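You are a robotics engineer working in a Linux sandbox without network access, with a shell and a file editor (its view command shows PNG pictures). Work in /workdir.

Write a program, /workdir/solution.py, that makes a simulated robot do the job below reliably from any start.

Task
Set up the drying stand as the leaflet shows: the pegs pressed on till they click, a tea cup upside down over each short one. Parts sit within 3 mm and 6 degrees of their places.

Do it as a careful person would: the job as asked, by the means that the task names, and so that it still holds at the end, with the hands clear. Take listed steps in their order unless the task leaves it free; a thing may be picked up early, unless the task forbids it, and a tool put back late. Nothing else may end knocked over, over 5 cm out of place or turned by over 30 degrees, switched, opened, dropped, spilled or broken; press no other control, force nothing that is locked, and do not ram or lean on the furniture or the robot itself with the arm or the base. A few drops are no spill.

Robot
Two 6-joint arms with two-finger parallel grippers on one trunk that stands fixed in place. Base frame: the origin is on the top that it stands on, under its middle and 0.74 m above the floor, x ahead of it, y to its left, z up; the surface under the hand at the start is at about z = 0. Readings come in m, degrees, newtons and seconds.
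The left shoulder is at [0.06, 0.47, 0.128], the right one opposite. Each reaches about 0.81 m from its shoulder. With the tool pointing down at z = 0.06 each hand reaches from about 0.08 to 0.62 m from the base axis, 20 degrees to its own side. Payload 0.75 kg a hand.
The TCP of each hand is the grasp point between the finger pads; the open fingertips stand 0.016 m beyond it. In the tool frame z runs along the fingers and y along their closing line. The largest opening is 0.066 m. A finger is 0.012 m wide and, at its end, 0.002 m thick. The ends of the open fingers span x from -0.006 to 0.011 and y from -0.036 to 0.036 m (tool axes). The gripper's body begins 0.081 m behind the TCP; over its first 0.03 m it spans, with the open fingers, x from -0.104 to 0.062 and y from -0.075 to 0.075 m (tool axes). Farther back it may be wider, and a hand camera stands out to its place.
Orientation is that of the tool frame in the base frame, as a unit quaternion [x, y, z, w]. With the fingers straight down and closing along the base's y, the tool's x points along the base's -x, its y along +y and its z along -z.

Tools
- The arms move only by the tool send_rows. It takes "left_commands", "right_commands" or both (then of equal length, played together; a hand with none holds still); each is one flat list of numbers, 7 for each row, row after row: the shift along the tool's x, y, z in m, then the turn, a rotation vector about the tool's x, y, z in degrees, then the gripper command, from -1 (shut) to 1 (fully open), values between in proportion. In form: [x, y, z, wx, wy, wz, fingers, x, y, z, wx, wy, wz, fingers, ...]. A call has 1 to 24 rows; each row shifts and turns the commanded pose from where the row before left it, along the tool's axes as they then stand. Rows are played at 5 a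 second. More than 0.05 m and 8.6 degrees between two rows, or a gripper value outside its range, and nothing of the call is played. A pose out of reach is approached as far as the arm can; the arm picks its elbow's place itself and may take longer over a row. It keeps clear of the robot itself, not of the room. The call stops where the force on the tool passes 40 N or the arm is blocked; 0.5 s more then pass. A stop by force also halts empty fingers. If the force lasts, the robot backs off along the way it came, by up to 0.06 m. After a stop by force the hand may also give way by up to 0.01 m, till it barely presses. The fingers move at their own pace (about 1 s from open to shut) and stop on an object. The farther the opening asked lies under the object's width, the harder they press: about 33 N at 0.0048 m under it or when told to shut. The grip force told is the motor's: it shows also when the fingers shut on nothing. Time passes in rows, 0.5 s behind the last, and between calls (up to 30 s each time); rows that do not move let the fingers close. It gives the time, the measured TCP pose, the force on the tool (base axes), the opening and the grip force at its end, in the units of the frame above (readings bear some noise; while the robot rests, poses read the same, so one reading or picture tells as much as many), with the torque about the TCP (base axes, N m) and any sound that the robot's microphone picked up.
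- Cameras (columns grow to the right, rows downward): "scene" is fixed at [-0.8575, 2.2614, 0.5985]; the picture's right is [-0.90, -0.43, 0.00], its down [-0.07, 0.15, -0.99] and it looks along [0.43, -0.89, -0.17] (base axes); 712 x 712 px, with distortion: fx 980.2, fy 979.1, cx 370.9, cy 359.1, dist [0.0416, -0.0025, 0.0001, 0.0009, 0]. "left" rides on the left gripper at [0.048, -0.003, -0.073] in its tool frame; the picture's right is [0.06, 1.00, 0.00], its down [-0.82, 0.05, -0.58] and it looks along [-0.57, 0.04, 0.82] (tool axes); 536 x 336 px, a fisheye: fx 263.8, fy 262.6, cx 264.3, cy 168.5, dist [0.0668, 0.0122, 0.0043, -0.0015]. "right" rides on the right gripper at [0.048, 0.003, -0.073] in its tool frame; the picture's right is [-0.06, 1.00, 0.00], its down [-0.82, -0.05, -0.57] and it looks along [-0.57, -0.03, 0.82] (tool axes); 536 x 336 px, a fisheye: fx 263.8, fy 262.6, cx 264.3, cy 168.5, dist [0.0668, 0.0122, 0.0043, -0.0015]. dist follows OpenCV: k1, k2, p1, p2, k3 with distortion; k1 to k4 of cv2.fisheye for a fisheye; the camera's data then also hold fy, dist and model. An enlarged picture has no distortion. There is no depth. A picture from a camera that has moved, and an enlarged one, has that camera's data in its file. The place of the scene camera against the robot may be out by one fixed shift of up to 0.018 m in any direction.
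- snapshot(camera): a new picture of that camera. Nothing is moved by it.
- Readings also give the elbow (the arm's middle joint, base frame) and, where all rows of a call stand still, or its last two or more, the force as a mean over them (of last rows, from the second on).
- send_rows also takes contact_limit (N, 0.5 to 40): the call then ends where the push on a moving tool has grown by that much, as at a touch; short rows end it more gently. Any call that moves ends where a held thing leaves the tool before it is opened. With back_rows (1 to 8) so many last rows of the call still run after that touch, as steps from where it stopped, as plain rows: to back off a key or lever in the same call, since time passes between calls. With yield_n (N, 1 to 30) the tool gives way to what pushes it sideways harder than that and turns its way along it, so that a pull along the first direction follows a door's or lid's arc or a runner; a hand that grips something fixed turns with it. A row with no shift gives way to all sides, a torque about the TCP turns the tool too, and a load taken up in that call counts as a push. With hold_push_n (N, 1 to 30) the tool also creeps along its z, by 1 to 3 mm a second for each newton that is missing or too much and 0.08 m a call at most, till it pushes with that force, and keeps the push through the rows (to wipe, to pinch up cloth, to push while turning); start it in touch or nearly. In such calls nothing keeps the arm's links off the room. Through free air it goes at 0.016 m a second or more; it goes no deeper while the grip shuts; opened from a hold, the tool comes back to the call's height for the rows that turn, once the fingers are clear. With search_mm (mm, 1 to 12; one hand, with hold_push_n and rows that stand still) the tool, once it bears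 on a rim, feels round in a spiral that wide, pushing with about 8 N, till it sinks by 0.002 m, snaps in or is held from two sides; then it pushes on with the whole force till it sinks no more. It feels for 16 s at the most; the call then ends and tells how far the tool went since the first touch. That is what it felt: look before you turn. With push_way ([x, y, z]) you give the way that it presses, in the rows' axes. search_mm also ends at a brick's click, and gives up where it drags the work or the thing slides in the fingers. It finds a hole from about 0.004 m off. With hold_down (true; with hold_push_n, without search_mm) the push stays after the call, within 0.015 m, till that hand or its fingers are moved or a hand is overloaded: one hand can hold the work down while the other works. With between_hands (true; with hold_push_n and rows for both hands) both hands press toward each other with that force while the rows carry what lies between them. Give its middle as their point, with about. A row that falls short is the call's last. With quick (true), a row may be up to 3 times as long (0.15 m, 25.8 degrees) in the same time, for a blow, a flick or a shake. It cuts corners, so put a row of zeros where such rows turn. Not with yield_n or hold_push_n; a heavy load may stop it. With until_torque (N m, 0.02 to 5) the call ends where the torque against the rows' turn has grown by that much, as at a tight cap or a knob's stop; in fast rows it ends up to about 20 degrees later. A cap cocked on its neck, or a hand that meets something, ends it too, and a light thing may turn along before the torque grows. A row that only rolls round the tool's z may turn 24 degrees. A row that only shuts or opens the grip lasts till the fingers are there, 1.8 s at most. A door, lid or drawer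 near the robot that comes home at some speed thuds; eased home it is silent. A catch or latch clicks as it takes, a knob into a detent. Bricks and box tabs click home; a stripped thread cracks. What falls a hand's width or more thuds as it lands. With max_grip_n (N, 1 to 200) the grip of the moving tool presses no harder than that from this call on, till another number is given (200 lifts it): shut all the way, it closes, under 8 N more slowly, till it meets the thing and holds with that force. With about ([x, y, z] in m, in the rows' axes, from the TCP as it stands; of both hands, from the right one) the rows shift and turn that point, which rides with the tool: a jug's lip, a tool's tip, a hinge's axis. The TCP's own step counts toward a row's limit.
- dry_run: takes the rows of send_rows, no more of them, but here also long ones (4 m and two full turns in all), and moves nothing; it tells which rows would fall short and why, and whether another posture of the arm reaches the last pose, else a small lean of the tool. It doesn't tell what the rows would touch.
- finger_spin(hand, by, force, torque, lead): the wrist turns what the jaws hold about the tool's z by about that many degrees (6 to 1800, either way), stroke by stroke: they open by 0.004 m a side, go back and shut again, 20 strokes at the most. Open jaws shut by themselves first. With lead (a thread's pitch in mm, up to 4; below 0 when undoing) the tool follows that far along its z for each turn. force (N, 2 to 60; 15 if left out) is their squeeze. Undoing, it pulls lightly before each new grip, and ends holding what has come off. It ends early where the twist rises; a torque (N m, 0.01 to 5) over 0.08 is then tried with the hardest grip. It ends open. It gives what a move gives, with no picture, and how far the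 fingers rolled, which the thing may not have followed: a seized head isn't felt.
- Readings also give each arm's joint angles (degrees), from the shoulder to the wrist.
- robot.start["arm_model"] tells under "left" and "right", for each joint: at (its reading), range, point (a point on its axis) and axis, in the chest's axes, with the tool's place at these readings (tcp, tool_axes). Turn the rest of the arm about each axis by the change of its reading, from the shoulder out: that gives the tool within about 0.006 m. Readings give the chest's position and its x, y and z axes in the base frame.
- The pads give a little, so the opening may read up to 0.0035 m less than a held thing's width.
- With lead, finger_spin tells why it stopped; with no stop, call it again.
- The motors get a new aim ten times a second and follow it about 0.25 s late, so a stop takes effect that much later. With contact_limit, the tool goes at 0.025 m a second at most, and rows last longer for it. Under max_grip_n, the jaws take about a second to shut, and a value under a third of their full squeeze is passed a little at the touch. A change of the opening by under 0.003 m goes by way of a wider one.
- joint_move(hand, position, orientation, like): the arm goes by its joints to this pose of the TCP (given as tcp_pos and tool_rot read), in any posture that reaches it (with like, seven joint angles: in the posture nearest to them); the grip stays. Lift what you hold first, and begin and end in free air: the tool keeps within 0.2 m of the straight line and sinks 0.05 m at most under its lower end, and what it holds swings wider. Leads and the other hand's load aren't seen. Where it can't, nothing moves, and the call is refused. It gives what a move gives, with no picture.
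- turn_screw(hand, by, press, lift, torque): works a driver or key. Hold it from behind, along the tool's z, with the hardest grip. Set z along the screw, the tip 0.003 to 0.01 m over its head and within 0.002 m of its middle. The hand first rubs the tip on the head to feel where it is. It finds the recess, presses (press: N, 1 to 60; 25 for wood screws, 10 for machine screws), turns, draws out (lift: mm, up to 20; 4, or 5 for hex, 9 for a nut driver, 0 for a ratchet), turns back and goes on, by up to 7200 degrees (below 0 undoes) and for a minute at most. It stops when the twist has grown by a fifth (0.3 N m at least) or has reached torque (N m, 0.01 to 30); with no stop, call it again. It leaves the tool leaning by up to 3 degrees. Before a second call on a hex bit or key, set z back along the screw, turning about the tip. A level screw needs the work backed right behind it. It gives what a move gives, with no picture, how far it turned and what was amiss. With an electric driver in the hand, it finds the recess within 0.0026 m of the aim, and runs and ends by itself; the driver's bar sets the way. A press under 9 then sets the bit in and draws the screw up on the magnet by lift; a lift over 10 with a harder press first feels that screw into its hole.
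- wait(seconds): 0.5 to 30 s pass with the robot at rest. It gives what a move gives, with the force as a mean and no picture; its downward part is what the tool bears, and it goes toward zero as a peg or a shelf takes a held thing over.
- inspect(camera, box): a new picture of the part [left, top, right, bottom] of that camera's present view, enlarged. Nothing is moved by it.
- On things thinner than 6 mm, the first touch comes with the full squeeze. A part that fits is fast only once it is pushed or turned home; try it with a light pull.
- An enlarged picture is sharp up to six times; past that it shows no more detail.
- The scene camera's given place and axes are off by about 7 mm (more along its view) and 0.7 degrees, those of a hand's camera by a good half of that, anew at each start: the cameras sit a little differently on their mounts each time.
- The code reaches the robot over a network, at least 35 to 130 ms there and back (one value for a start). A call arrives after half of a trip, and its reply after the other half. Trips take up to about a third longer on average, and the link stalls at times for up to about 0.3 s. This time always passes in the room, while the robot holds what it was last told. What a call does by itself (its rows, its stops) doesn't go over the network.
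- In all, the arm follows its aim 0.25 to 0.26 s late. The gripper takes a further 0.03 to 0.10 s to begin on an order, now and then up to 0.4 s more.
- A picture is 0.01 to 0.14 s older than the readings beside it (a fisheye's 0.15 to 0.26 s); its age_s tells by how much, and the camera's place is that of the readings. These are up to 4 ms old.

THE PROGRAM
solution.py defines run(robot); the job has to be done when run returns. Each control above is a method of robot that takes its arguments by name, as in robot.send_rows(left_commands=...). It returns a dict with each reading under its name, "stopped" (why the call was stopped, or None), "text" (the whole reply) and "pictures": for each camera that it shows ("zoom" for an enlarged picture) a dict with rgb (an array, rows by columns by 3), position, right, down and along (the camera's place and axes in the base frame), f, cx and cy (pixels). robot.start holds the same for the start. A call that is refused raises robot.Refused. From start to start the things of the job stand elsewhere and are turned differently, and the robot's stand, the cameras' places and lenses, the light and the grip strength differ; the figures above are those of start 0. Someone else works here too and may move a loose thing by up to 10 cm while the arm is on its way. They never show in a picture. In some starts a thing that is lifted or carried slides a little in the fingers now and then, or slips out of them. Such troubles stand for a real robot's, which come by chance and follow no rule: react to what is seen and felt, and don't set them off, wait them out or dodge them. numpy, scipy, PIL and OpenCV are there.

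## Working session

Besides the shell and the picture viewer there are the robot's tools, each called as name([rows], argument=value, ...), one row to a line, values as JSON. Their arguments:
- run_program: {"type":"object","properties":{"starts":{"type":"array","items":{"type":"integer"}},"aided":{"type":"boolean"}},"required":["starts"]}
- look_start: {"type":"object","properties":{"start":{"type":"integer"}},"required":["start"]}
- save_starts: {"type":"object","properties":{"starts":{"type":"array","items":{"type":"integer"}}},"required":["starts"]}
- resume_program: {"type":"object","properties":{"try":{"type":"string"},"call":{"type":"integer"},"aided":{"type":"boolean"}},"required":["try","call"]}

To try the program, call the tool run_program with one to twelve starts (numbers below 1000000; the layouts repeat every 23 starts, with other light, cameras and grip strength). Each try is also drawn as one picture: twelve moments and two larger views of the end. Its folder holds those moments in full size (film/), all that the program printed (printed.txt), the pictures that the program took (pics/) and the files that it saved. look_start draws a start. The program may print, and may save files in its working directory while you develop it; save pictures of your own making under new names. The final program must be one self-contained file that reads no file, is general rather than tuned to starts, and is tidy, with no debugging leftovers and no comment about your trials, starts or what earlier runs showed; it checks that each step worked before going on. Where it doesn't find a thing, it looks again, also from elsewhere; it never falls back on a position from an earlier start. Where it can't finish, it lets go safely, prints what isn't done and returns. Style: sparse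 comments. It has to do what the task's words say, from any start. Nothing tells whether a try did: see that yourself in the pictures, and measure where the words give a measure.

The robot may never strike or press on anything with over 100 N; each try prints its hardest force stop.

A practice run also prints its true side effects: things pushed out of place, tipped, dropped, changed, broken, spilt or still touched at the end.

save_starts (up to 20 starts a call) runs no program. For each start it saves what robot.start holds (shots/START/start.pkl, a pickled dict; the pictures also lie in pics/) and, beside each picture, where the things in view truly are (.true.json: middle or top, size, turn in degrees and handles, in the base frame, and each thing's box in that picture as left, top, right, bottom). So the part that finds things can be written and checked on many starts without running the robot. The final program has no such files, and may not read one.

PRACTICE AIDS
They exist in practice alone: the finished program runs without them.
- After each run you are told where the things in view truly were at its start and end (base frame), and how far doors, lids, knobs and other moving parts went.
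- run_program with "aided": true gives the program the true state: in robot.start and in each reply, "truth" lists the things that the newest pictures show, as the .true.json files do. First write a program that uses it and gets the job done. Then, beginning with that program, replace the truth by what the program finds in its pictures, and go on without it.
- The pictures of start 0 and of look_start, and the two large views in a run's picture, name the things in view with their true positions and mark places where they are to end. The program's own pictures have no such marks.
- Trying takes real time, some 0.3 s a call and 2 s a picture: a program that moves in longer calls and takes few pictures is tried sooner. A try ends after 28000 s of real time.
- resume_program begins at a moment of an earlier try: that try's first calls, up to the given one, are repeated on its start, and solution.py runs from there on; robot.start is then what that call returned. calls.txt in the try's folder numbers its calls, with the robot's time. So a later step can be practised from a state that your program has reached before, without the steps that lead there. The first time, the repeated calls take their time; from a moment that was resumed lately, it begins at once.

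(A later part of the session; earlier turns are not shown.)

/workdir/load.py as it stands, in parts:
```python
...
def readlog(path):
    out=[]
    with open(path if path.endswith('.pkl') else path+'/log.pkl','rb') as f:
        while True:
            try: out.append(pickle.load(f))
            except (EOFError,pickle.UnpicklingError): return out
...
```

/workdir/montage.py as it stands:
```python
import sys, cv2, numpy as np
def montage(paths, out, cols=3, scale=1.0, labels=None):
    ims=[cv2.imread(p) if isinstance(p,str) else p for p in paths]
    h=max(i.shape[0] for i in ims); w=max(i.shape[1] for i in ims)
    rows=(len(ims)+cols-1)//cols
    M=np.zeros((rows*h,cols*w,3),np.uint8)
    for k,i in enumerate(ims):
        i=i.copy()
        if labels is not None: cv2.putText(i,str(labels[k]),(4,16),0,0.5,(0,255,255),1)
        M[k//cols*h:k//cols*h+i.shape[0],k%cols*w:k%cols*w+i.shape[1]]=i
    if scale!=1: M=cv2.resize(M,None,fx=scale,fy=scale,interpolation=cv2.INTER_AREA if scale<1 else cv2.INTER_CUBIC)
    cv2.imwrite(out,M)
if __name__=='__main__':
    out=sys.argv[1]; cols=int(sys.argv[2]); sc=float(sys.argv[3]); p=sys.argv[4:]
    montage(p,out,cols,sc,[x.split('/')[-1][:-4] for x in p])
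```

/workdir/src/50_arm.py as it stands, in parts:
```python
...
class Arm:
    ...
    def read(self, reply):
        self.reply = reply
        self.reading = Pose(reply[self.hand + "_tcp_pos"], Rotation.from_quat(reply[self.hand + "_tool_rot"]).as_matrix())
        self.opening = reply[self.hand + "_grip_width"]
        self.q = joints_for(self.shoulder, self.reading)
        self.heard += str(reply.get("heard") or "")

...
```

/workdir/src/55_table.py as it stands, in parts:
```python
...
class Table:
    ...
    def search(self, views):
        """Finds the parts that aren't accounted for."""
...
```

run_program(starts=[47,54,57,60,63,64,65,66,67,68,69,70])

```text
start 47: the program ran to its end; ended at 841 s after 460 calls; force stops 0; side effects: none; picture: runs/015_start47/film.png
truly, at the start (base frame, m): stone slab middle [0.387, -0.123, 0.016], turned -89.0 degrees; small tea cup middle [0.333, -0.367, 0.03], turned 104.0 degrees; saucer hoop middle [0.406, 0.25, 0.038], turned -92.0 degrees; small tea cup middle [0.278, -0.48, 0.03], turned 100.0 degrees; saucer hoop middle [0.331, 0.108, 0.038], turned -70.0 degrees; small tea cup middle [0.49, -0.359, 0.03], turned 73.0 degrees; saucer hoop middle [0.575, 0.157, 0.038], turned -110.0 degrees; small tea cup middle [0.447, -0.438, 0.03], turned 87.0 degrees; saucer hoop middle [0.43, 0.073, 0.038], turned -105.0 degrees; spoon holder middle [0.308, -0.579, 0.035], turned -42.0 degrees; teal divider middle [0.25, 0.167, 0.05], turned -54.0 degrees; short peg middle [0.178, 0.008, 0.024], turned -89.0 degrees; short peg middle [0.237, -0.203, 0.024], turned 98.0 degrees; short peg middle [0.12, -0.168, 0.024], turned 40.0 degrees; short peg middle [0.222, 0.078, 0.024], turned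 51.0 degrees; tall flask peg middle [0.081, -0.325, 0.055], turned -109.0 degrees
truly, at the end (base frame, m): stone slab middle [0.387, -0.123, 0.016], turned -89.0 degrees; small tea cup middle [0.434, -0.005, 0.05], turned -70.0 degrees; saucer hoop middle [0.344, -0.104, 0.058], turned 91.0 degrees; small tea cup middle [0.437, -0.24, 0.05], turned 154.0 degrees; saucer hoop middle [0.344, -0.032, 0.058], turned -89.0 degrees; small tea cup middle [0.436, -0.161, 0.05], turned 95.0 degrees; saucer hoop middle [0.343, 0.005, 0.058], turned -89.0 degrees; small tea cup middle [0.434, -0.083, 0.05], turned 148.0 degrees; saucer hoop middle [0.344, -0.067, 0.058], turned -89.0 degrees; spoon holder middle [0.345, -0.17, 0.055], turned -89.0 degrees; teal divider middle [0.345, -0.17, 0.068], turned 1.0 degrees; tall flask peg middle [0.347, -0.245, 0.075], turned -77.0 degrees; clear housing middle [0.338, 0.395, 0.049], turned 90.0 degrees; clear housing middle [0.433, 0.395, 0.049], turned 90.0 degrees; swan neck spout middle [0.286, 0.31, 0.078], turned 0.0 degrees; flow knob middle [0.238, 0.485, 0.013], turned -90.0 degrees
MISSED short peg [ 1.7 -1.9 13.4 -0.8 -0.3  0.1] 
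MISSED short peg [ 2.  -1.4  9.6 -0.5 -0.6 -0.2] 
Looking again: the right arm was stopped: stopped in row 3 (right hand): the held thing left the tool; the commanded pose is now the measured one
MISSED hoop [ 0.   0.1  5.  -0.2  0.1  0. ] 
MISSED spoon holder [ 1.2 -0.1  6.6  0.  -0.5 -0. ] 
The drying stand is set up.
real 1598 s, cpu 90 s, 211 MB

start 54: the program ran to its end; ended at 1625 s after 722 calls; force stops 0; side effects: none; picture: runs/015_start54/film.png
truly, at the start (base frame, m): 
truly, at the end (base frame, m): stone slab middle [0.386, -0.077, 0.016], turned -92.0 degrees; small tea cup middle [0.433, -0.116, 0.05], turned 128.0 degrees; saucer hoop middle [0.346, 0.016, 0.058], turned 88.0 degrees; small tea cup middle [0.435, -0.039, 0.05], turned -57.0 degrees; saucer hoop middle [0.345, -0.019, 0.058], turned 87.0 degrees; small tea cup middle [0.426, -0.2, 0.052], turned 98.0 degrees; saucer hoop middle [0.344, -0.055, 0.058], turned 89.0 degrees; small tea cup middle [0.439, 0.038, 0.05], turned -57.0 degrees; saucer hoop middle [0.348, 0.052, 0.058], turned 88.0 degrees; spoon holder middle [0.342, -0.122, 0.055], turned 88.0 degrees; teal divider middle [0.342, -0.122, 0.068], turned 178.0 degrees; tall flask peg middle [0.341, -0.197, 0.075], turned 160.0 degrees; clear housing middle [0.338, 0.445, 0.049], turned 90.0 degrees; clear housing middle [0.243, 0.445, 0.049], turned 90.0 degrees; swan neck spout middle [0.286, 0.36, 0.078], turned 0.0 degrees; clear housing middle [0.433, 0.445, 0.049], turned 90.0 degrees
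Looking again: the right arm was stopped: stopped in row 3 (right hand): the held thing left the tool; the commanded pose is now the measured one
Looking again: the right arm was stopped: stopped in row 3 (right hand): the held thing left the tool; the commanded pose is now the measured one
Looking again: the cup is not between the fingers
Looking again: a cup has not been found
Looking again: a cup has not been found
MISSED hoop [ 0.1 -0.2  8.5 -0.6  0.   0.2] 
Not in place: 1 x cup
real 2643 s, cpu 165 s, 267 MB

start 57: the program ran to its end; ended at 863 s after 444 calls; force stops 0; side effects: none; picture: runs/015_start57/film.png
truly, at the start (base frame, m): 
truly, at the end (base frame, m): stone slab middle [0.394, -0.206, 0.016], turned -87.0 degrees; small tea cup middle [0.449, -0.321, 0.05], turned -87.0 degrees; saucer hoop middle [0.348, -0.153, 0.058], turned 93.0 degrees; small tea cup middle [0.438, -0.165, 0.05], turned -94.0 degrees; saucer hoop middle [0.351, -0.189, 0.058], turned -87.0 degrees; small tea cup middle [0.434, -0.086, 0.05], turned -169.0 degrees; saucer hoop middle [0.345, -0.081, 0.058], turned 93.0 degrees; small tea cup middle [0.443, -0.242, 0.05], turned 19.0 degrees; saucer hoop middle [0.346, -0.117, 0.058], turned -86.0 degrees; spoon holder middle [0.354, -0.255, 0.055], turned -86.0 degrees; teal divider middle [0.354, -0.255, 0.068], turned 4.0 degrees; tall flask peg middle [0.359, -0.33, 0.075], turned -6.0 degrees; clear housing middle [0.338, 0.345, 0.049], turned 90.0 degrees; clear housing middle [0.433, 0.345, 0.049], turned 90.0 degrees; swan neck spout middle [0.286, 0.26, 0.078], turned 0.0 degrees; small slotted block middle [0.254, 0.14, 0.01], turned -61.0 degrees
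Looking again: the short peg is not between the fingers
MISSED spoon holder [-0.8 -1.   8.3  0.2 -0.1  0.2] 
The drying stand is set up.
real 1641 s, cpu 90 s, 227 MB

start 60: the program ran to its end; ended at 678 s after 365 calls; force stops 0; side effects: none; picture: runs/015_start60/film.png
truly, at the start (base frame, m): 
truly, at the end (base frame, m): stone slab middle [0.353, -0.237, 0.016], turned -100.0 degrees; small tea cup middle [0.38, -0.36, 0.05], turned -55.0 degrees; saucer hoop middle [0.315, -0.21, 0.058], turned 79.0 degrees; small tea cup middle [0.42, -0.13, 0.05], turned 137.0 degrees; saucer hoop middle [0.328, -0.138, 0.058], turned -100.0 degrees; small tea cup middle [0.394, -0.283, 0.05], turned -173.0 degrees; saucer hoop middle [0.334, -0.103, 0.058], turned -100.0 degrees; small tea cup middle [0.408, -0.206, 0.05], turned -90.0 degrees; saucer hoop middle [0.321, -0.175, 0.058], turned 80.0 degrees; spoon holder middle [0.303, -0.275, 0.055], turned 80.0 degrees; teal divider middle [0.303, -0.275, 0.068], turned -10.0 degrees; tall flask peg middle [0.29, -0.349, 0.076], turned -32.0 degrees; yellow drain cap middle [0.238, 0.445, 0.011], turned -90.0 degrees; clear housing middle [0.338, 0.295, 0.049], turned 90.0 degrees; clear housing middle [0.243, 0.295, 0.049], turned 90.0 degrees; filter base middle [0.373, 0.54, 0.027], turned -90.0 degrees
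The drying stand is set up.
real 1383 s, cpu 77 s, 198 MB

start 63: the program ran to its end; ended at 755 s after 419 calls; force stops 0; side effects: none; picture: runs/015_start63/film.png
truly, at the start (base frame, m): 
truly, at the end (base frame, m): stone slab middle [0.385, -0.087, 0.016], turned -88.0 degrees; small tea cup middle [0.433, -0.124, 0.05], turned 87.0 degrees; saucer hoop middle [0.342, -0.032, 0.058], turned 92.0 degrees; small tea cup middle [0.43, 0.031, 0.05], turned -20.0 degrees; saucer hoop middle [0.343, -0.068, 0.058], turned 92.0 degrees; small tea cup middle [0.436, -0.203, 0.05], turned 118.0 degrees; saucer hoop middle [0.34, 0.039, 0.058], turned -88.0 degrees; small tea cup middle [0.431, -0.046, 0.05], turned 176.0 degrees; saucer hoop middle [0.34, 0.004, 0.058], turned -88.0 degrees; spoon holder middle [0.344, -0.135, 0.055], turned 92.0 degrees; teal divider middle [0.344, -0.135, 0.068], turned 2.0 degrees; tall flask peg middle [0.347, -0.21, 0.075], turned -143.0 degrees; clear housing middle [0.243, 0.445, 0.049], turned 90.0 degrees; clear housing middle [0.338, 0.445, 0.049], turned 90.0 degrees; swan neck spout middle [0.286, 0.36, 0.078], turned 0.0 degrees; clear housing middle [0.433, 0.445, 0.049], turned 90.0 degrees
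MISSED short peg [ 3.  -3.8 11.2 -0.8 -0.6 -0.2] 
MISSED hoop [ 0.9 -2.9  5.6 -0.8 -0.2  0. ] 
MISSED hoop [ 1.2 -0.9  4.6 -0.5 -0.2  0.2] 
The drying stand is set up.
real 1484 s, cpu 78 s, 198 MB

start 64: the program ran to its end; ended at 1718 s after 872 calls; force stops 0; side effects: none; picture: runs/015_start64/film.png
truly, at the start (base frame, m): 
truly, at the end (base frame, m): stone slab middle [0.363, -0.082, 0.016], turned -90.0 degrees; small tea cup middle [0.411, -0.043, 0.05], turned 155.0 degrees; saucer hoop middle [0.32, -0.063, 0.058], turned 90.0 degrees; small tea cup middle [0.411, -0.2, 0.05], turned 142.0 degrees; saucer hoop middle [0.321, -0.026, 0.058], turned 90.0 degrees; small tea cup middle [0.411, -0.12, 0.05], turned 73.0 degrees; saucer hoop middle [0.321, 0.046, 0.058], turned -90.0 degrees; small tea cup middle [0.41, 0.033, 0.05], turned 20.0 degrees; saucer hoop middle [0.32, 0.01, 0.058], turned -90.0 degrees; spoon holder middle [0.32, -0.129, 0.055], turned 90.0 degrees; teal divider middle [0.26, 0.143, 0.027], turned -100.0 degrees; tall flask peg middle [0.321, -0.204, 0.075], turned 3.0 degrees; clear housing middle [0.338, 0.395, 0.049], turned 90.0 degrees; clear housing middle [0.243, 0.395, 0.049], turned 90.0 degrees; swan neck spout middle [0.286, 0.31, 0.078], turned 0.0 degrees; clear housing middle [0.433, 0.395, 0.049], turned 90.0 degrees
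MISSED short peg [ 2.   0.9 10.5 -0.2 -0.2  0.6] 
Looking again: the short peg is no longer where it was
MISSED divider [ 0.9 -4.2 57.  -1.5 -0.3 -0.1] 
MISSED divider [ 2.3 -0.8 50.6 -0.7 -0.9 -0.1] 
MISSED divider [-0.7 -3.  50.  -0.7 -0.2 -0.2] 
MISSED divider [ 0.8 -1.2 49.1 -0.7 -0.1  0.1] 
MISSED divider [ 0.2  2.4 59.1  0.4  0.3 -0.2] 
MISSED divider [ 2.2 -0.4 47.8 -0.4 -0.5 -0. ] 
MISSED divider [ 0.2 -1.5 47.7 -0.5 -0.2 -0.3] 
Looking again: the divider doesn't go into its place
Looking again: a divider has not been found
Looking again: a divider has not been found
MISSED tall peg [ 1.8 -0.1 11.1  0.5 -0.4 -0. ] 
Not in place: 1 x divider
real 3021 s, cpu 192 s, 263 MB

start 65: the program ran to its end; ended at 762 s after 408 calls; force stops 0; side effects: none; picture: runs/015_start65/film.png
truly, at the start (base frame, m): 
truly, at the end (base frame, m): stone slab middle [0.361, -0.08, 0.016], turned -84.0 degrees; small tea cup middle [0.413, -0.113, 0.05], turned -179.0 degrees; saucer hoop middle [0.305, 0.043, 0.058], turned 97.0 degrees; small tea cup middle [0.396, 0.043, 0.05], turned -38.0 degrees; saucer hoop middle [0.309, 0.007, 0.058], turned 96.0 degrees; small tea cup middle [0.404, -0.035, 0.05], turned 131.0 degrees; saucer hoop middle [0.317, -0.064, 0.058], turned -83.0 degrees; small tea cup middle [0.422, -0.19, 0.05], turned -34.0 degrees; saucer hoop middle [0.313, -0.029, 0.058], turned 97.0 degrees; spoon holder middle [0.324, -0.13, 0.055], turned -84.0 degrees; teal divider middle [0.324, -0.129, 0.068], turned 6.0 degrees; tall flask peg middle [0.333, -0.206, 0.075], turned -63.0 degrees; clear housing middle [0.338, 0.445, 0.049], turned 90.0 degrees; clear housing middle [0.243, 0.445, 0.049], turned 90.0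 degrees; swan neck spout middle [0.286, 0.36, 0.078], turned 0.0 degrees; clear housing middle [0.433, 0.445, 0.049], turned 90.0 degrees
The drying stand is set up.
real 1499 s, cpu 77 s, 198 MB

start 66: the program ran to its end; ended at 826 s after 432 calls; force stops 0; side effects: none; picture: runs/015_start66/film.png
truly, at the start (base frame, m): 
truly, at the end (base frame, m): stone slab middle [0.347, -0.167, 0.016], turned -86.0 degrees; small tea cup middle [0.387, -0.047, 0.05], turned -151.0 degrees; saucer hoop middle [0.297, -0.042, 0.058], turned 94.0 degrees; small tea cup middle [0.391, -0.126, 0.05], turned 116.0 degrees; saucer hoop middle [0.303, -0.149, 0.058], turned -87.0 degrees; small tea cup middle [0.401, -0.28, 0.05], turned -41.0 degrees; saucer hoop middle [0.299, -0.078, 0.058], turned 93.0 degrees; small tea cup middle [0.397, -0.202, 0.05], turned 9.0 degrees; saucer hoop middle [0.301, -0.113, 0.058], turned -87.0 degrees; spoon holder middle [0.307, -0.216, 0.055], turned 94.0 degrees; teal divider middle [0.307, -0.217, 0.068], turned 4.0 degrees; tall flask peg middle [0.312, -0.291, 0.075], turned 89.0 degrees; clear housing middle [0.338, 0.345, 0.049], turned 90.0 degrees; clear housing middle [0.243, 0.345, 0.049], turned 90.0 degrees; flow knob middle [0.238, 0.435, 0.013], turned -90.0 degrees; yellow drain cap middle [0.238, 0.495, 0.011], turned -90.0 degrees
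Looking again: the right arm was stopped: stopped in row 3 (right hand): the held thing left the tool; the commanded pose is now the measured one
The drying stand is set up.
real 1561 s, cpu 87 s, 212 MB

start 67: the program ran to its end; ended at 690 s after 370 calls; force stops 0; side effects: none; picture: runs/015_start67/film.png
truly, at the start (base frame, m): 
truly, at the end (base frame, m): stone slab middle [0.405, -0.14, 0.016], turned -90.0 degrees; small tea cup middle [0.451, -0.101, 0.05], turned 146.0 degrees; saucer hoop middle [0.364, -0.048, 0.058], turned 89.0 degrees; small tea cup middle [0.453, -0.178, 0.05], turned -56.0 degrees; saucer hoop middle [0.363, -0.119, 0.058], turned -90.0 degrees; small tea cup middle [0.452, -0.257, 0.05], turned -111.0 degrees; saucer hoop middle [0.364, -0.012, 0.058], turned 90.0 degrees; small tea cup middle [0.454, -0.022, 0.05], turned -39.0 degrees; saucer hoop middle [0.363, -0.084, 0.058], turned -91.0 degrees; spoon holder middle [0.363, -0.186, 0.055], turned 90.0 degrees; teal divider middle [0.363, -0.187, 0.068], turned 0.0 degrees; tall flask peg middle [0.363, -0.262, 0.075], turned -117.0 degrees; clear housing middle [0.338, 0.345, 0.049], turned 90.0 degrees; clear housing middle [0.243, 0.345, 0.049], turned 90.0 degrees; flow knob middle [0.238, 0.435, 0.013], turned -90.0 degrees; yellow drain cap middle [0.238, 0.495, 0.011], turned -90.0 degrees
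The drying stand is set up.
real 1405 s, cpu 78 s, 199 MB

start 68: the program ran to its end; ended at 710 s after 368 calls; force stops 0; side effects: none; picture: runs/015_start68/film.png
truly, at the start (base frame, m): 
truly, at the end (base frame, m): stone slab middle [0.387, -0.115, 0.016], turned -91.0 degrees; small tea cup middle [0.435, -0.076, 0.05], turned 134.0 degrees; saucer hoop middle [0.345, -0.022, 0.058], turned 89.0 degrees; small tea cup middle [0.436, 0.002, 0.05], turned -64.0 degrees; saucer hoop middle [0.345, -0.058, 0.058], turned 90.0 degrees; small tea cup middle [0.436, -0.154, 0.05], turned 82.0 degrees; saucer hoop middle [0.345, -0.094, 0.058], turned 90.0 degrees; small tea cup middle [0.434, -0.232, 0.05], turned 115.0 degrees; saucer hoop middle [0.346, 0.014, 0.058], turned -91.0 degrees; spoon holder middle [0.344, -0.161, 0.055], turned 89.0 degrees; teal divider middle [0.344, -0.161, 0.068], turned -1.0 degrees; tall flask peg middle [0.344, -0.236, 0.075], turned 115.0 degrees; clear housing middle [0.243, 0.395, 0.049], turned 90.0 degrees; clear housing middle [0.338, 0.395, 0.049], turned 90.0 degrees; swan neck spout middle [0.286, 0.31, 0.078], turned 0.0 degrees; clear housing middle [0.433, 0.395, 0.049], turned 90.0 degrees
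The drying stand is set up.
real 1450 s, cpu 77 s, 198 MB

start 69: the program ran to its end; ended at 654 s after 342 calls; force stops 0; side effects: none; picture: runs/015_start69/film.png
truly, at the start (base frame, m): 
truly, at the end (base frame, m): stone slab middle [0.376, -0.148, 0.016], turned -86.0 degrees; small tea cup middle [0.417, -0.028, 0.05], turned -79.0 degrees; saucer hoop middle [0.328, -0.059, 0.058], turned 94.0 degrees; small tea cup middle [0.432, -0.262, 0.05], turned 145.0 degrees; saucer hoop middle [0.333, -0.131, 0.058], turned 94.0 degrees; small tea cup middle [0.42, -0.107, 0.05], turned 28.0 degrees; saucer hoop middle [0.33, -0.096, 0.058], turned -86.0 degrees; small tea cup middle [0.427, -0.184, 0.05], turned 160.0 degrees; saucer hoop middle [0.326, -0.023, 0.058], turned -86.0 degrees; spoon holder middle [0.337, -0.198, 0.055], turned -86.0 degrees; teal divider middle [0.336, -0.198, 0.068], turned -176.0 degrees; tall flask peg middle [0.343, -0.273, 0.075], turned -54.0 degrees; clear housing middle [0.243, 0.345, 0.049], turned 90.0 degrees; clear housing middle [0.338, 0.345, 0.049], turned 90.0 degrees; flow knob middle [0.238, 0.435, 0.013], turned -90.0 degrees; yellow drain cap middle [0.238, 0.495, 0.011], turned -90.0 degrees
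The drying stand is set up.
real 1366 s, cpu 77 s, 203 MB

start 70: the program ran to its end; ended at 707 s after 382 calls; force stops 0; side effects: none; picture: runs/015_start70/film.png
truly, at the start (base frame, m): stone slab middle [0.387, -0.123, 0.016], turned -89.0 degrees; small tea cup middle [0.333, -0.367, 0.03], turned 104.0 degrees; saucer hoop middle [0.406, 0.25, 0.038], turned -92.0 degrees; small tea cup middle [0.278, -0.48, 0.03], turned 100.0 degrees; saucer hoop middle [0.331, 0.108, 0.038], turned -70.0 degrees; small tea cup middle [0.49, -0.359, 0.03], turned 73.0 degrees; saucer hoop middle [0.575, 0.157, 0.038], turned -110.0 degrees; small tea cup middle [0.447, -0.438, 0.03], turned 87.0 degrees; saucer hoop middle [0.43, 0.073, 0.038], turned -105.0 degrees; spoon holder middle [0.308, -0.579, 0.035], turned -42.0 degrees; teal divider middle [0.25, 0.167, 0.05], turned -54.0 degrees; short peg middle [0.178, 0.008, 0.024], turned -89.0 degrees; short peg middle [0.237, -0.203, 0.024], turned 98.0 degrees; short peg middle [0.12, -0.168, 0.024], turned 40.0 degrees; short peg middle [0.222, 0.078, 0.024], turned 51.0 degrees; tall flask peg middle [0.081, -0.325, 0.055], turned -109.0 degrees
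truly, at the end (base frame, m): stone slab middle [0.387, -0.123, 0.016], turned -89.0 degrees; small tea cup middle [0.434, -0.005, 0.05], turned -63.0 degrees; saucer hoop middle [0.345, -0.103, 0.058], turned 90.0 degrees; small tea cup middle [0.437, -0.24, 0.05], turned 153.0 degrees; saucer hoop middle [0.344, -0.032, 0.058], turned -89.0 degrees; small tea cup middle [0.436, -0.16, 0.05], turned 96.0 degrees; saucer hoop middle [0.344, 0.005, 0.058], turned -89.0 degrees; small tea cup middle [0.435, -0.082, 0.05], turned 140.0 degrees; saucer hoop middle [0.344, -0.068, 0.058], turned -89.0 degrees; spoon holder middle [0.345, -0.169, 0.055], turned 90.0 degrees; teal divider middle [0.345, -0.169, 0.068], turned 0.0 degrees; tall flask peg middle [0.347, -0.245, 0.075], turned -88.0 degrees; clear housing middle [0.338, 0.395, 0.049], turned 90.0 degrees; clear housing middle [0.243, 0.395, 0.049], turned 90.0 degrees; clear housing middle [0.433, 0.395, 0.049], turned 90.0 degrees; swan neck spout middle [0.286, 0.31, 0.078], turned 0.0 degrees
MISSED short peg [ 0.4 -0.  10.3  0.   0.1  0.1] 
The drying stand is set up.
real 1425 s, cpu 79 s, 202 MB
```

```bash
cd /workdir; for s in 47 54 57 66; do echo == $s; grep -E "PLAN|GIVE UP|fingers 0.000|^Look" runs/015_start$s/trace.txt | grep -B2 -A1 "GIVE UP" | cut -c1-125; done; export OMP_NUM_THREADS=1; python - <<'E'
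exec(open('/workdir/load.py').read())
for d in sorted(glob.glob('runs/01[45]_start*')):
    o=[]
    for n,kw,r in readlog(d):
        if n=='send_rows' and not isinstance(r,str):
            h='left' if 'left_commands' in kw else 'right'
            if len(kw[h+'_commands'])==7 and kw[h+'_commands'][6]==-1 and 0.043<r[h+'_grip_width']<0.048: o.append('%.1f/%.0f'%(r[h+'_grip_width']*1e3,r[h+'_gripper_force']))
    print(d[5:],*o)
E
```

```text
== 47
 PLAN cup right cost 0.9 lean -15 turn 0 [ 0.339 -0.364  0.   ] tilt 0 -> 0 [0.435 0.    0.02 ] 290.7
 fingers 0.000 -> 0.0459
 GIVE UP 306.8 [ 0.345 -0.36   0.093] 0.0002 time_s: 306.8 left_tcp_pos: [0.3036, 0.446, 0.3117] left_tool_rot: [0.031, 0.999
Looking again: the right arm was stopped: stopped in row 3 (right hand): the held thing left the tool; the commanded pose is 
== 54
 PLAN cup right cost 2.0 lean -28 turn 0 [ 0.396 -0.418  0.   ] tilt 0 -> 0 [0.439 0.046 0.02 ] 269.1
 fingers 0.000 -> 0.0461
 GIVE UP 286.6 [ 0.403 -0.419  0.075] 0.0 time_s: 286.6 left_tcp_pos: [0.2988, 0.442, 0.3134] left_tool_rot: [-0.038, 0.999, 
Looking again: the right arm was stopped: stopped in row 3 (right hand): the held thing left the tool; the commanded pose is 
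--
 PLAN cup right cost 0.0 lean 0 turn 0 [ 0.438 -0.302 -0.   ] tilt 0 -> 3 [ 0.436 -0.188  0.02 ] 521.9
 fingers 0.000 -> 0.0456
 GIVE UP 533.7 [ 0.437 -0.301  0.078] 0.0001 time_s: 533.7 left_tcp_pos: [0.3003, 0.4421, 0.3138] left_tool_rot: [-0.038, 0.9
Looking again: the right arm was stopped: stopped in row 3 (right hand): the held thing left the tool; the commanded pose is 
 PLAN cup right cost 0.0 lean 0 turn 0 [ 0.438 -0.307 -0.   ] tilt 0 -> 3 [ 0.436 -0.188  0.02 ] 612.8
 fingers 0.000 -> 0.0457
 GIVE UP 678.0 [ 0.435 -0.187  0.141] 0.0 time_s: 678.0 left_tcp_pos: [0.3028, 0.4413, 0.3116] left_tool_rot: [-0.036, 0.999,
Looking again: the cup is not between the fingers
== 57
 PLAN short peg right cost 0.0 lean 0 turn 0 [ 0.086 -0.275  0.   ] tilt 0 -> 3 [ 0.442 -0.32   0.02 ] 240.3
 fingers 0.000 -> 0.0001
 GIVE UP 252.9 [ 0.089 -0.275  0.039] 0.0001 time_s: 252.9 left_tcp_pos: [0.2971, 0.45, 0.3115] left_tool_rot: [-0.002, 1.0, 
Looking again: the short peg is not between the fingers
== 66
 PLAN cup right cost 0.0 lean 0 turn 0 [ 0.343 -0.495  0.   ] tilt 0 -> 1 [ 0.396 -0.124  0.02 ] 294.9
 fingers 0.000 -> 0.0457
 GIVE UP 313.3 [ 0.344 -0.5    0.097] 0.0002 time_s: 313.3 left_tcp_pos: [0.2957, 0.4532, 0.3126] left_tool_rot: [-0.015, 1.0
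Looking again: the right arm was stopped: stopped in row 3 (right hand): the held thing left the tool; the commanded pose is 
014_start46 45.7/33 45.7/33 45.7/33 45.7/33 44.9/33 44.9/33 45.5/33 45.5/33 45.4/33 45.4/33
014_start47 46.0/29 46.1/30 46.1/30 46.1/30 45.7/30 45.7/30 45.5/30 45.5/30 46.0/30 46.3/30 46.3/30 45.6/30 45.6/30 45.2/31 45.2/29 45.7/30 45.7/30 45.7/30 45.7/30 45.5/30 45.5/30 45.6/30 45.6/30
014_start53 45.6/33 45.7/33 45.5/33 45.5/33 45.8/33 45.8/33 45.8/33 45.8/33 45.7/34 45.7/33
014_start54 44.9/33 44.9/33 44.9/34 46.0/33 46.0/32 45.8/33 45.8/33 46.2/33 46.2/33
014_start55 45.3/34 45.3/33 45.4/32 45.4/33 44.8/33 44.8/32 46.0/33 45.9/33
014_start56 45.5/30 44.8/29 44.6/30 44.6/30 45.0/30 45.8/30 45.8/30 45.2/30 45.2/30 45.8/30 45.8/30
014_start57 46.1/24 46.1/24 46.1/24 45.8/24 45.8/24 45.6/24 45.6/23 45.6/24 45.7/24 45.1/24 45.1/24
014_start58 45.1/33 45.1/33 45.6/33 45.6/34 44.7/33 44.7/32 45.4/33 45.4/34
014_start60 45.6/33 45.6/33 45.6/33 46.1/34 46.1/33 45.2/33 45.2/33 45.1/33 45.1/33 45.8/33 45.8/33
014_start61 45.6/22 45.6/23 45.4/23 45.4/23 46.0/23 46.0/23 45.5/23 45.5/23
014_start62 44.8/31 44.8/31 45.9/31 45.9/31 46.0/31 46.0/31 45.8/31 45.8/32
014_start63 45.3/29 45.3/29 45.6/29 45.6/29 45.1/29 45.1/29 46.1/29 46.1/30 45.2/29 45.2/28
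015_start47 45.9/30 45.0/30 45.0/30 45.9/30 45.9/30 46.0/30 46.0/30 45.6/30 45.6/30
015_start54 46.1/33 46.0/33 46.0/32 44.6/33 44.6/32 45.0/32 45.0/33 45.6/33 45.7/33
015_start57 46.1/24 45.4/23 45.4/22 46.1/24 45.2/22 46.3/24 46.3/24 45.8/24 45.8/24
015_start60 45.8/33 45.8/33 45.8/33 45.8/33 45.8/33 44.6/33 44.6/33 46.0/33 46.0/33
015_start63 45.0/29 44.1/25 46.5/29 46.5/30 45.0/29 45.0/29 45.8/29 45.8/30
015_start64 45.2/23 44.7/22 45.2/22 45.2/23 45.0/23 45.0/23 46.1/23 46.1/23 45.4/23 45.4/23 46.0/23 46.0/23 46.6/23 46.6/23
015_start65 45.8/32 45.7/32 46.2/32 46.0/32 44.9/32 44.9/32 45.7/31 45.7/32 45.7/32
015_start66 45.3/26 45.3/26 45.7/26 46.2/26 46.2/26 45.5/26 44.5/24 45.9/26 45.9/26
015_start67 46.0/22 46.0/22 46.0/22 46.0/22 45.8/22 45.5/22 45.0/22 45.0/22
015_start68 45.0/22 45.0/22 45.2/22 45.2/22 45.8/22 45.8/22 45.2/21 45.2/22
015_start69 46.1/27 46.1/27 45.9/28 45.9/27 45.6/27 45.6/27 45.5/27 45.5/26
015_start70 45.9/33 45.9/33 45.4/32 44.8/30 45.8/33 45.8/33 45.8/33 45.8/33
```

```bash
cd /workdir; awk '/PLAN divider/{f=1} /Looking again: the div/{f=0} f' runs/015_start64/trace.txt | grep -v "slab marks" | cut -c1-130 | head -110
```

```text
 PLAN divider left cost 3.8 lean 35 turn 0 [0.206 0.154 0.006] tilt 0 -> 0 [ 0.322 -0.127  0.023] 792.1
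  travel right [-1.4  0.5 -1.4 -0.   0.1  0.3] 824.1
  travel left [ 1.5 -1.6  1.2 -0.2  0.2  0.2] 833.5
 refit divider None 1 [ 1.5 -0.5 -0.   0.  -0.   0.5] 0.93 123
   align [ 2.8  0.2  0.4 -0.1 -0.1 -0.3] -30.3 N 
   align [-1.3 -0.2  0.7  0.5 -0.   0.2] -27.9 N 
   align [-0.3  0.3  0.7  0.   0.2  0.1] -27.0 N 
 fingers 0.000 -> 0.0022
  travel left [ 0.9 -1.8 -4.   0.2 -0.1  0.1] 846.7
 inhand [ 0.6  0.2  0.1 -0.3  0.1 -0.2] [(49/68)] 0.0022
  slab error [0. 0.] None
   align [ 0.1  1.6  6.  -0.2 -0.3 -0.1] -18.2 N 
   align [-0.1 -1.1  6.8 -0.9 -0.4  0. ] -16.2 N 
   align [-0.6 -0.6  6.8 -0.9 -0.3  0. ] -15.6 N 
   align [ 0.2  1.3  8.5 -0.6 -0.5 -0. ] -15.0 N 
   align [ 0.5 -0.3 12.2 -1.  -0.6 -0.1] -15.4 N 
   lower [ 0.5 -0.3 19.2 -1.  -0.6 -0.1] -15.4 N 
   lower [ 0.4 -2.6 10.  -0.7 -0.4 -0.1] 2.1 N 
   lower [ 0.8 -5.8  9.7 -1.3 -0.4  0.2] 7.7 N 
   lower [-0.4 -2.1  2.9 -0.2  0.2 -0. ] 9.0 N 
MISSED divider [ 0.9 -4.2 57.  -1.5 -0.3 -0.1] 
  travel left [-2.8  5.7  5.6 -0.3  0.1  0.1] 860.0
 inhand [ 0.   0.5 -0.  -0.8 -0.1 -1.7] [(58/68)] 0.0023
  slab error [0. 0.] None
   align [ 0.4 -1.3  1.4 -0.2 -0.3  0. ] -5.1 N 
   align [ 0.2 -0.9 -0.  -0.3  0.   0.1] -4.2 N 
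   align [-0.3 -0.4 -0.1 -0.3  0.2  0. ] -3.4 N 
   lower [-0.3 -0.4  6.9 -0.3  0.2  0. ] -3.4 N 
   lower [-1.   1.9  6.4  0.3  0.5 -0.4] -1.5 N 
   lower [-0.4  0.2  6.1 -0.1  0.6 -0.2] 1.7 N 
   lower [ 0.  -0.8  5.9 -0.3  0.5 -0.1] 5.7 N 
   lower [-0.3  2.9 -4.   0.7  0.9 -0.2] 7.9 N 
MISSED divider [ 2.3 -0.8 50.6 -0.7 -0.9 -0.1] 
  travel left [-3.   5.9 -1.  -0.3 -0.   0.2] 873.3
 inhand [ 0.1  0.3  0.  -0.  -0.1 -1.3] [(66/86)] 0.0023
  slab error [-0.  0.] None
   align [ 2.8  1.7  3.8 -0.   0.1  0.1] -3.2 N 
   align [-1.5 -0.3 -0.2  0.1  0.2 -0. ] -4.1 N 
   align [-1.2 -1.7 -0.3 -0.2  0.1 -0.2] -4.4 N 
   align [-1.1 -0.6 -0.3 -0.1  0.2 -0.3] -3.5 N 
   align [-1.   1.7 -0.9  0.4  0.5  0.1] -3.8 N 
   align [ 2.2  0.2  0.3 -0.2  0.  -0.1] -3.6 N 
   align [ 0.7  0.4 -0.4  0.3  0.2  0. ] -6.9 N 
   align [ 0.3 -2.9 -0.7 -0.4  0.3  0.2] -6.4 N 
   lower [ 0.3 -2.9  6.3 -0.4  0.3  0.2] -6.4 N 
   lower [-0.7 -5.   4.9 -0.9  0.5  0.3] 0.3 N 
   lower [-1.9 -2.1 -4.8  0.   0.9  0.4] 1.8 N 
MISSED divider [-0.7 -3.  50.  -0.7 -0.2 -0.2] 
  travel left [-5.4  7.9  2.9 -0.4 -0.2 -0.1] 888.3
 inhand [-0.2  0.3  0.1  0.3 -0.2 -0.5] [(56/81)] 0.0023
  slab error [0. 0.] None
   align [ 1.4 -1.   8.4 -0.8 -0.4  0.3] 0.2 N 
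   align [ 0.5  0.3  5.8 -0.5 -0.4 -0.2] -0.1 N 
   align [-0.4 -0.2  4.7 -0.4 -0.3 -0.1] -1.1 N 
   lower [-0.4 -0.2 11.7 -0.4 -0.3 -0.1] -1.1 N 
   lower [-0.  -1.8  6.2 -0.4 -0.3 -0.1] 3.2 N 
   lower [-0.3 -3.3  6.  -0.5 -0.2 -0.1] 4.8 N 
   lower [-1.1 -2.1 -5.7  0.5  0.4  0.1] 1.8 N 
MISSED divider [ 0.8 -1.2 49.1 -0.7 -0.1  0.1] 
  travel left [-3.2  6.9  5.1 -0.9 -0.1  0. ] 899.8
 inhand [-0.3  0.1  0.1  0.1 -0.2 -0.2] [(56/81)] 0.002
  slab error [0. 0.] None
   align [ 0.2  1.7  3.8  0.2 -0.2 -0. ] -2.0 N 
   align [ 1.2  0.1  2.5 -0.1 -0.4  0. ] -2.3 N 
   align [ 1.1 -0.4  0.2 -0.2 -0.3 -0. ] -2.5 N 
   align [ 0.7 -0.   0.  -0.  -0.2  0.3] -2.1 N 
   align [-0.5  1.1  0.4  0.3 -0.1 -0.2] -3.3 N 
   align [-1.6 -1.1 -0.3  0.2 -0.   0. ] -5.9 N 
   align [-0.7 -2.4 -0.2 -0.3 -0.1 -0.1] -5.2 N 
   align [-0.4 -1.9 -0.5 -0.2  0.1 -0.1] -5.7 N 
   lower [-0.4 -1.9  6.5 -0.2  0.1 -0.1] -5.7 N 
   lower [-0.2 -0.6  5.9 -0.3  0.2 -0.2] 2.7 N 
   lower [-0.3  1.4  5.9  0.1  0.2 -0.3] 6.5 N 
   lower [ 0.2  2.4  4.1  0.4  0.3 -0.2] 8.7 N 
MISSED divider [ 0.2  2.4 59.1  0.4  0.3 -0.2] 
  travel left [-2.2  8.2 -6.7  0.6  0.1  0.4] 915.4
 inhand [-0.1  0.1  0.1  0.2 -0.2 -0.5] [(55/76)] 0.002
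  slab error [0. 0.] None
   align [ 2.2  0.3  2.9 -0.3 -0.3  0.1] -2.9 N 
   align [-1.7  1.8 -0.4  0.3  0.2  0.2] -2.4 N 
   align [-0.7 -1.4  1.2 -0.4 -0.3 -0.3] -2.8 N 
   align [-0.2 -0.9  1.3 -0.3 -0.3 -0. ] -2.5 N 
   align [-0.  -0.5  0.6 -0.2 -0.2 -0. ] -3.1 N 
   lower [-0.  -0.5  7.6 -0.2 -0.2 -0. ] -3.1 N 
   lower [ 0.8  0.3  6.5 -0.3  0.2  0.1] 1.2 N 
   lower [ 1.2  0.5  4.5 -0.2  0.3 -0. ] 4.2 N 
   lower [ 0.7  1.8 -7.   0.7  0.8  0. ] 1.4 N 
MISSED divider [ 2.2 -0.4 47.8 -0.4 -0.5 -0. ] 
  travel left [-4.3  9.9 -1.1  0.3  0.1  0.2] 928.7
 inhand [-0.1  0.1  0.1  0.2 -0.2 -0.4] [(51/71)] 0.002
  slab error [-0.  0.] None
   align [ 2.9 -1.4  7.7 -0.7 -0.2  0.4] -2.9 N 
   align [-0.3  0.5  0.5  0.2  0.1 -0.1] -5.0 N 
   align [-1.  -0.   1.6  0.   0.1 -0.2] -3.6 N 
   align [ 0.  -3.2  0.6 -0.6 -0.   0.2] -4.0 N 
   align [-0.3  2.6 -2.2  0.4  0.4 -0.3] -3.5 N 
   align [-0.4  0.8 -2.3  0.2  0.4  0.2] -4.1 N 
   align [-0.4  0.8 -2.4  0.2  0.4  0.1] -4.1 N 
   align [ 0.7 -0.4 -3.3  0.  -0.1 -0.2] -4.5 N 
   lower [ 0.7 -0.4  3.7  0.  -0.1 -0.2] -4.5 N 
   lower [ 0.8 -0.7 -0.9  0.  -0.  -0.1] -1.9 N 
MISSED divider [ 0.2 -1.5 47.7 -0.5 -0.2 -0.3] 
 GIVE UP 940.7 [ 0.32  -0.128  0.186] 0.002 time_s: 940.7 left_tcp_pos: [0.3189, -0.1301, 0.1948] left_tool_rot: [0.692, 0.647, -0
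  travel left [ 1.3  0.2  1.  -0.7 -0.3  0.5] 949.0
   align [ 1.2 -3.1  7.1 -1.3 -0.8 -0.1] 1.9 N 
   align [-0.1 -0.6  5.3 -0.9 -0.6 -0. ] 2.0 N 
   align [ 0.9 -0.   4.9 -1.  -0.5  0. ] 0.9 N 
   align [ 1.  -0.9  4.3 -1.1 -0.7  0. ] 1.6 N 
   lower [ 1.  -0.9 20.3 -1.1 -0.7  0. ] 1.6 N 
   lower [ 0.2  0.2 13.9 -0.2 -0.3  0.2] 7.0 N 
```

```bash
cd /workdir; export OMP_NUM_THREADS=1; python - <<'E'
exec(open('/workdir/load.py').read())
for d in sorted(glob.glob('runs/01[45]_start*')):
    seq=None; out=[]
    for n,kw,r in readlog(d):
        if n=='send_rows' and not isinstance(r,str):
            h='left' if 'left_commands' in kw else 'right'; g=kw[h+'_commands'][-1]; w=r[h+'_grip_width']*1e3
            if g==-1:
                if seq is None: seq=[]
                seq.append((w,r['time_s'],r[h+'_tcp_pos'][2],r[h+'_gripper_force']))
            elif seq is not None:
                W=np.array([s[0] for s in seq])
                if np.abs(W-W[0]).max()>0.35:
                    ch=[0]+[i for i in range(1,len(W)) if abs(W[i]-W[i-1])>0.15]
                    out.append(' '.join('%.1f(#%d z%.0f)'%(W[i],i,seq[i][2]*1e3) for i in ch))
                seq=None
    for o in out: print(d[5:],o)
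E
```

```text
014_start46 2.0(#0 z72) 2.4(#2 z145) 2.1(#11 z98)
014_start47 17.6(#0 z39) 16.9(#2 z99) 17.1(#4 z68)
014_start47 46.0(#0 z65) 0.0(#1 z97)
014_start53 18.2(#0 z38) 17.8(#6 z67)
014_start53 17.6(#0 z42) 16.9(#2 z102)
014_start54 2.3(#0 z87) 1.7(#2 z196) 2.0(#6 z161) 1.8(#7 z182) 2.2(#20 z159) 1.7(#21 z182) 2.1(#28 z158) 1.9(#29 z182)
014_start54 16.8(#0 z68) 16.4(#2 z128)
014_start55 17.1(#0 z44) 16.7(#6 z69)
014_start56 45.5(#0 z46) 44.8(#2 z259)
014_start56 45.0(#0 z47) 0.0(#1 z79)
014_start56 16.5(#0 z72) 17.0(#8 z100)
014_start58 17.1(#0 z44) 16.7(#6 z68) 17.0(#8 z64)
015_start47 17.7(#0 z40) 16.7(#2 z102) 16.6(#16 z75)
015_start47 18.4(#0 z35) 18.0(#10 z61)
015_start47 45.9(#0 z48) 46.6(#1 z77) 0.2(#2 z96)
015_start47 49.3(#0 z54) 48.9(#2 z160)
015_start54 17.1(#0 z43) 17.5(#1 z73)
015_start54 46.1(#0 z52) 0.0(#1 z83)
015_start54 45.6(#0 z49) 0.1(#1 z80)
015_start54 45.7(#0 z48) 0.0(#2 z144)
015_start54 49.4(#0 z53) 48.7(#7 z92)
015_start57 46.1(#0 z48) 45.4(#2 z143)
015_start57 46.1(#0 z47) 45.2(#1 z77)
015_start63 45.0(#0 z47) 44.1(#3 z139)
015_start64 45.2(#0 z47) 44.7(#3 z223)
015_start65 17.4(#0 z40) 16.9(#5 z76) 17.1(#6 z66)
015_start66 45.7(#0 z48) 46.3(#1 z77) 0.2(#2 z98)
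015_start66 45.5(#0 z47) 44.5(#3 z141)
015_start67 49.3(#0 z55) 49.1(#2 z116) 48.9(#7 z74)
015_start68 18.2(#0 z38) 17.8(#6 z68)
015_start70 16.9(#0 z44) 14.0(#2 z102)
015_start70 45.4(#0 z46) 44.8(#2 z138)
```

```bash
cd /workdir; grep -h inhand runs/015_start*/trace.txt -H | python -c "
import sys,re,numpy as np
n=0
for l in sys.stdin:
    v=np.array(re.search(r'\[(.*?)\]',l).group(1).split(),float); n+=1
    if np.abs(v[:3]).max()>2 or np.abs(v[3:]).max()>2.5: print(l.rstrip()[9:].replace('/trace.txt',''))
print(n)"; grep -B3 -A12 "0.014$" runs/015_start70/trace.txt | cut -c1-120 | head -30; grep -B12 "GIVE UP 252" runs/015_start57/trace.txt | cut -c1-120;  grep -A6 "GIVE UP 252" runs/015_start57/trace.txt | cut -c1-100; grep SURVEY runs/015_start57/trace.txt | grep -o "('short', None[^)]*)" | tr '\n' ' '
```

```text
start47: inhand [ 3.2 -0.   0.9 -0.1 -0.2  0.2] [(87/116 92/117 92/118 102/119 108/121 94/118 108/120 106/120)] 0.0167
start47: inhand [ 0.1  0.   6.6  0.   0.5 -0.1] [(34/112 105/113)] 0.055
start54: inhand [ 0.7 -0.2  0.3  1.   0.3 -4.1] [(102/107)] 0.0489
start54: inhand [-1.6  0.4  1.2 -1.6  0.2  5.3] [(80/104 99/104)] 0.0487
start57: inhand [ 0.5  0.3  2.1 -0.3 -1.6  0.2] [(71/104 78/106 79/106 76/108 77/107 78/109 78/107 77/108)] 0.0454
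start57: inhand [ 0.9  0.4  2.2 -0.1 -1.2  0.1] [(97/103)] 0.0452
start63: inhand [-2.3 -0.1  5.3 -0.1 -0.1 -0.1] [(53/97 94/100)] 0.0441
start63: inhand [-0.3 -0.1  3.4  0.   0.  -0.3] [(109/113)] 0.055
start64: inhand [-0.4  0.1  3.5 -0.  -0.2 -0. ] [(100/111)] 0.0551
start66: inhand [ 0.4  0.4  3.5  0.1 -0.3 -0. ] [(64/102 87/104 86/104 86/103 86/104 87/104 85/103 86/103)] 0.0445
start66: inhand [ 0.2  0.3  4.3  0.4 -0.2 -0.3] [(63/112 110/114)] 0.0552
start67: inhand [ 0.1 -0.1  0.5 -0.2 -0.5  3.1] [(95/126 95/126 96/126 96/126 63/126 94/125 94/125 100/126)] 0.0491
start67: inhand [-0.3  0.6  4.   0.2  0.4 -0.3] [(57/113 93/113 95/113 99/113 98/113 99/113 96/114 98/113)] 0.0552
start70: inhand [ 8.   0.2 10.8  0.8 -7.8  2. ] [(15/111 105/124 106/124 123/129)] 0.014
201
   align [ 0.2  0.3  2.1 -0.1  0.1  0. ] 1.2 N 
 fingers 0.000 -> 0.0169
  travel left [-0.4  0.3 -2.6  0.2 -0.1  0.2] 163.0
 inhand [ 8.   0.2 10.8  0.8 -7.8  2. ] [(15/111 105/124 106/124 123/129)] 0.014
 slab marks 92 of 72 [-0.1 -0.5 -0.4 -0.  -0.   0. ]
  slab error [0.  0.5] True
   align [ 0.1 -1.9  7.  -0.9 -0.6 -0. ] 1.5 N 
   align [ 0.7 -1.7  6.5 -0.5 -0.3 -0.2] -4.2 N 
   align [ 1.  -1.3  6.2 -0.5 -0.3  0.2] -4.0 N 
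   align [ 1.3 -0.9  5.9 -0.5 -0.2  0. ] -4.5 N 
   align [-0.1  1.1  6.7 -0.   0.1  0.2] -4.7 N 
   align [ 1.9 -1.5  7.2 -0.6 -0.4 -0.1] -4.5 N 
   align [-0.1 -0.9  4.9 -0.3 -0.1 -0.2] -4.3 N 
   align [-0.7 -0.3  4.6 -0.1  0.1  0.1] -5.0 N 
   lower [-0.7 -0.3 19.6 -0.1  0.1  0.1] -5.0 N 
   lower [-0.8  1.1 14.5  0.3  0.3  0.1] 4.4 N 
   lower [ 0.4 -0.  14.3  0.   0.1  0.1] 8.6 N 
MISSED short peg [ 0.4 -0.  10.3  0.   0.1  0.1] 
  travel left [ 0.5  1.3 -0.1  0.1  0.4 -0. ] 177.4
 inhand [-0.2  0.1 -0.3  0.1  1.6 -0.1] [(119/130)] 0.014
 slab marks 110 of 79 [ 0.2 -0.1 -0.1  0.   0.1 -0. ]
  slab error [0. 0.] True
   align [ 0.1 -0.2  3.8 -0.2 -0.2 -0. ] -21.7 N 
   lower [ 0.1 -0.2 18.8 -0.2 -0.2 -0. ] -21.7 N 
   lower [-0.7  1.   9.6  0.3  0.1  0.1] 3.8 N 
   lower [ 0.4 -0.1  5.1  0.1  0.1  0. ] 8.0 N 
   lower [ 0.4 -0.2  3.6 -0.1 -0.1  0. ] 13.4 N 
   lower [-0.8  1.   3.1  0.1  0.1 -0.1] 17.2 N snap
 entered [-0.8  1.  -0.9  0.1  0.1 -0.1] snap
 fingers 0.040 -> 0.0403
   lower [ 1.3  1.  22.8  0.7 -0.7 -0.1] -1.0 N 
   lower [-0.6 -0.5 10.7  0.   0.2 -0. ] 4.2 N 
   lower [-0.4 -0.3  5.5 -0.2  0.3 -0. ] 7.4 N 
   lower [ 0.1 -0.7  4.1 -0.  -0.   0.1] 15.7 N snap
 entered [ 0.1 -0.7  0.1 -0.  -0.   0.1] snap
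 fingers 0.040 -> 0.0395
 PLAN short peg right cost 0.0 lean 0 turn 0 [ 0.086 -0.275  0.   ] tilt 0 -> 3 [ 0.442 -0.32   0.02 ] 240.3
  travel right [-0.6 -2.3 -1.9  0.2  0.2 -0.1] 248.7
 refit short peg None 1 [ 0.5  0.4 -0.   0.  -0.  -6.3] 1.00 141
   align [-0.4 -1.4 -0.7 -0.1  0.  -0.3] -1.2 N 
   align [ 0.1 -0.2 -0.9  0.2 -0.1  0.3] -2.4 N 
 fingers 0.000 -> 0.0001
 GIVE UP 252.9 [ 0.089 -0.275  0.039] 0.0001 time_s: 252.9 left_tcp_pos: [0.2971, 0.45, 0.3115] left_tool_rot: [-0.002, 
 GIVE UP 252.9 [ 0.089 -0.275  0.039] 0.0001 time_s: 252.9 left_tcp_pos: [0.2971, 0.45, 0.3115] left
 fingers 0.040 -> 0.0402
Looking again: the short peg is not between the fingers
  travel right [ 1.2  0.7 -0.1  0.2  0.  -0. ] 262.7
  travel right [ 0.8  0.  -0.3 -0.1  0.2 -0.1] 266.9
  travel right [-0.1 -1.3  0.4 -0.2 -0.1  0.2] 273.6
  travel right [-0.5  1.  -1.  -0.   0.1  0. ] 277.4
('short', None, 0.25, -0.3) ('short', None, 0.197, -0.111) ('short', None, 0.086, -0.275) ('short', None, 0.262, -0.493) ('short', None, 0.174, -0.271) 
```

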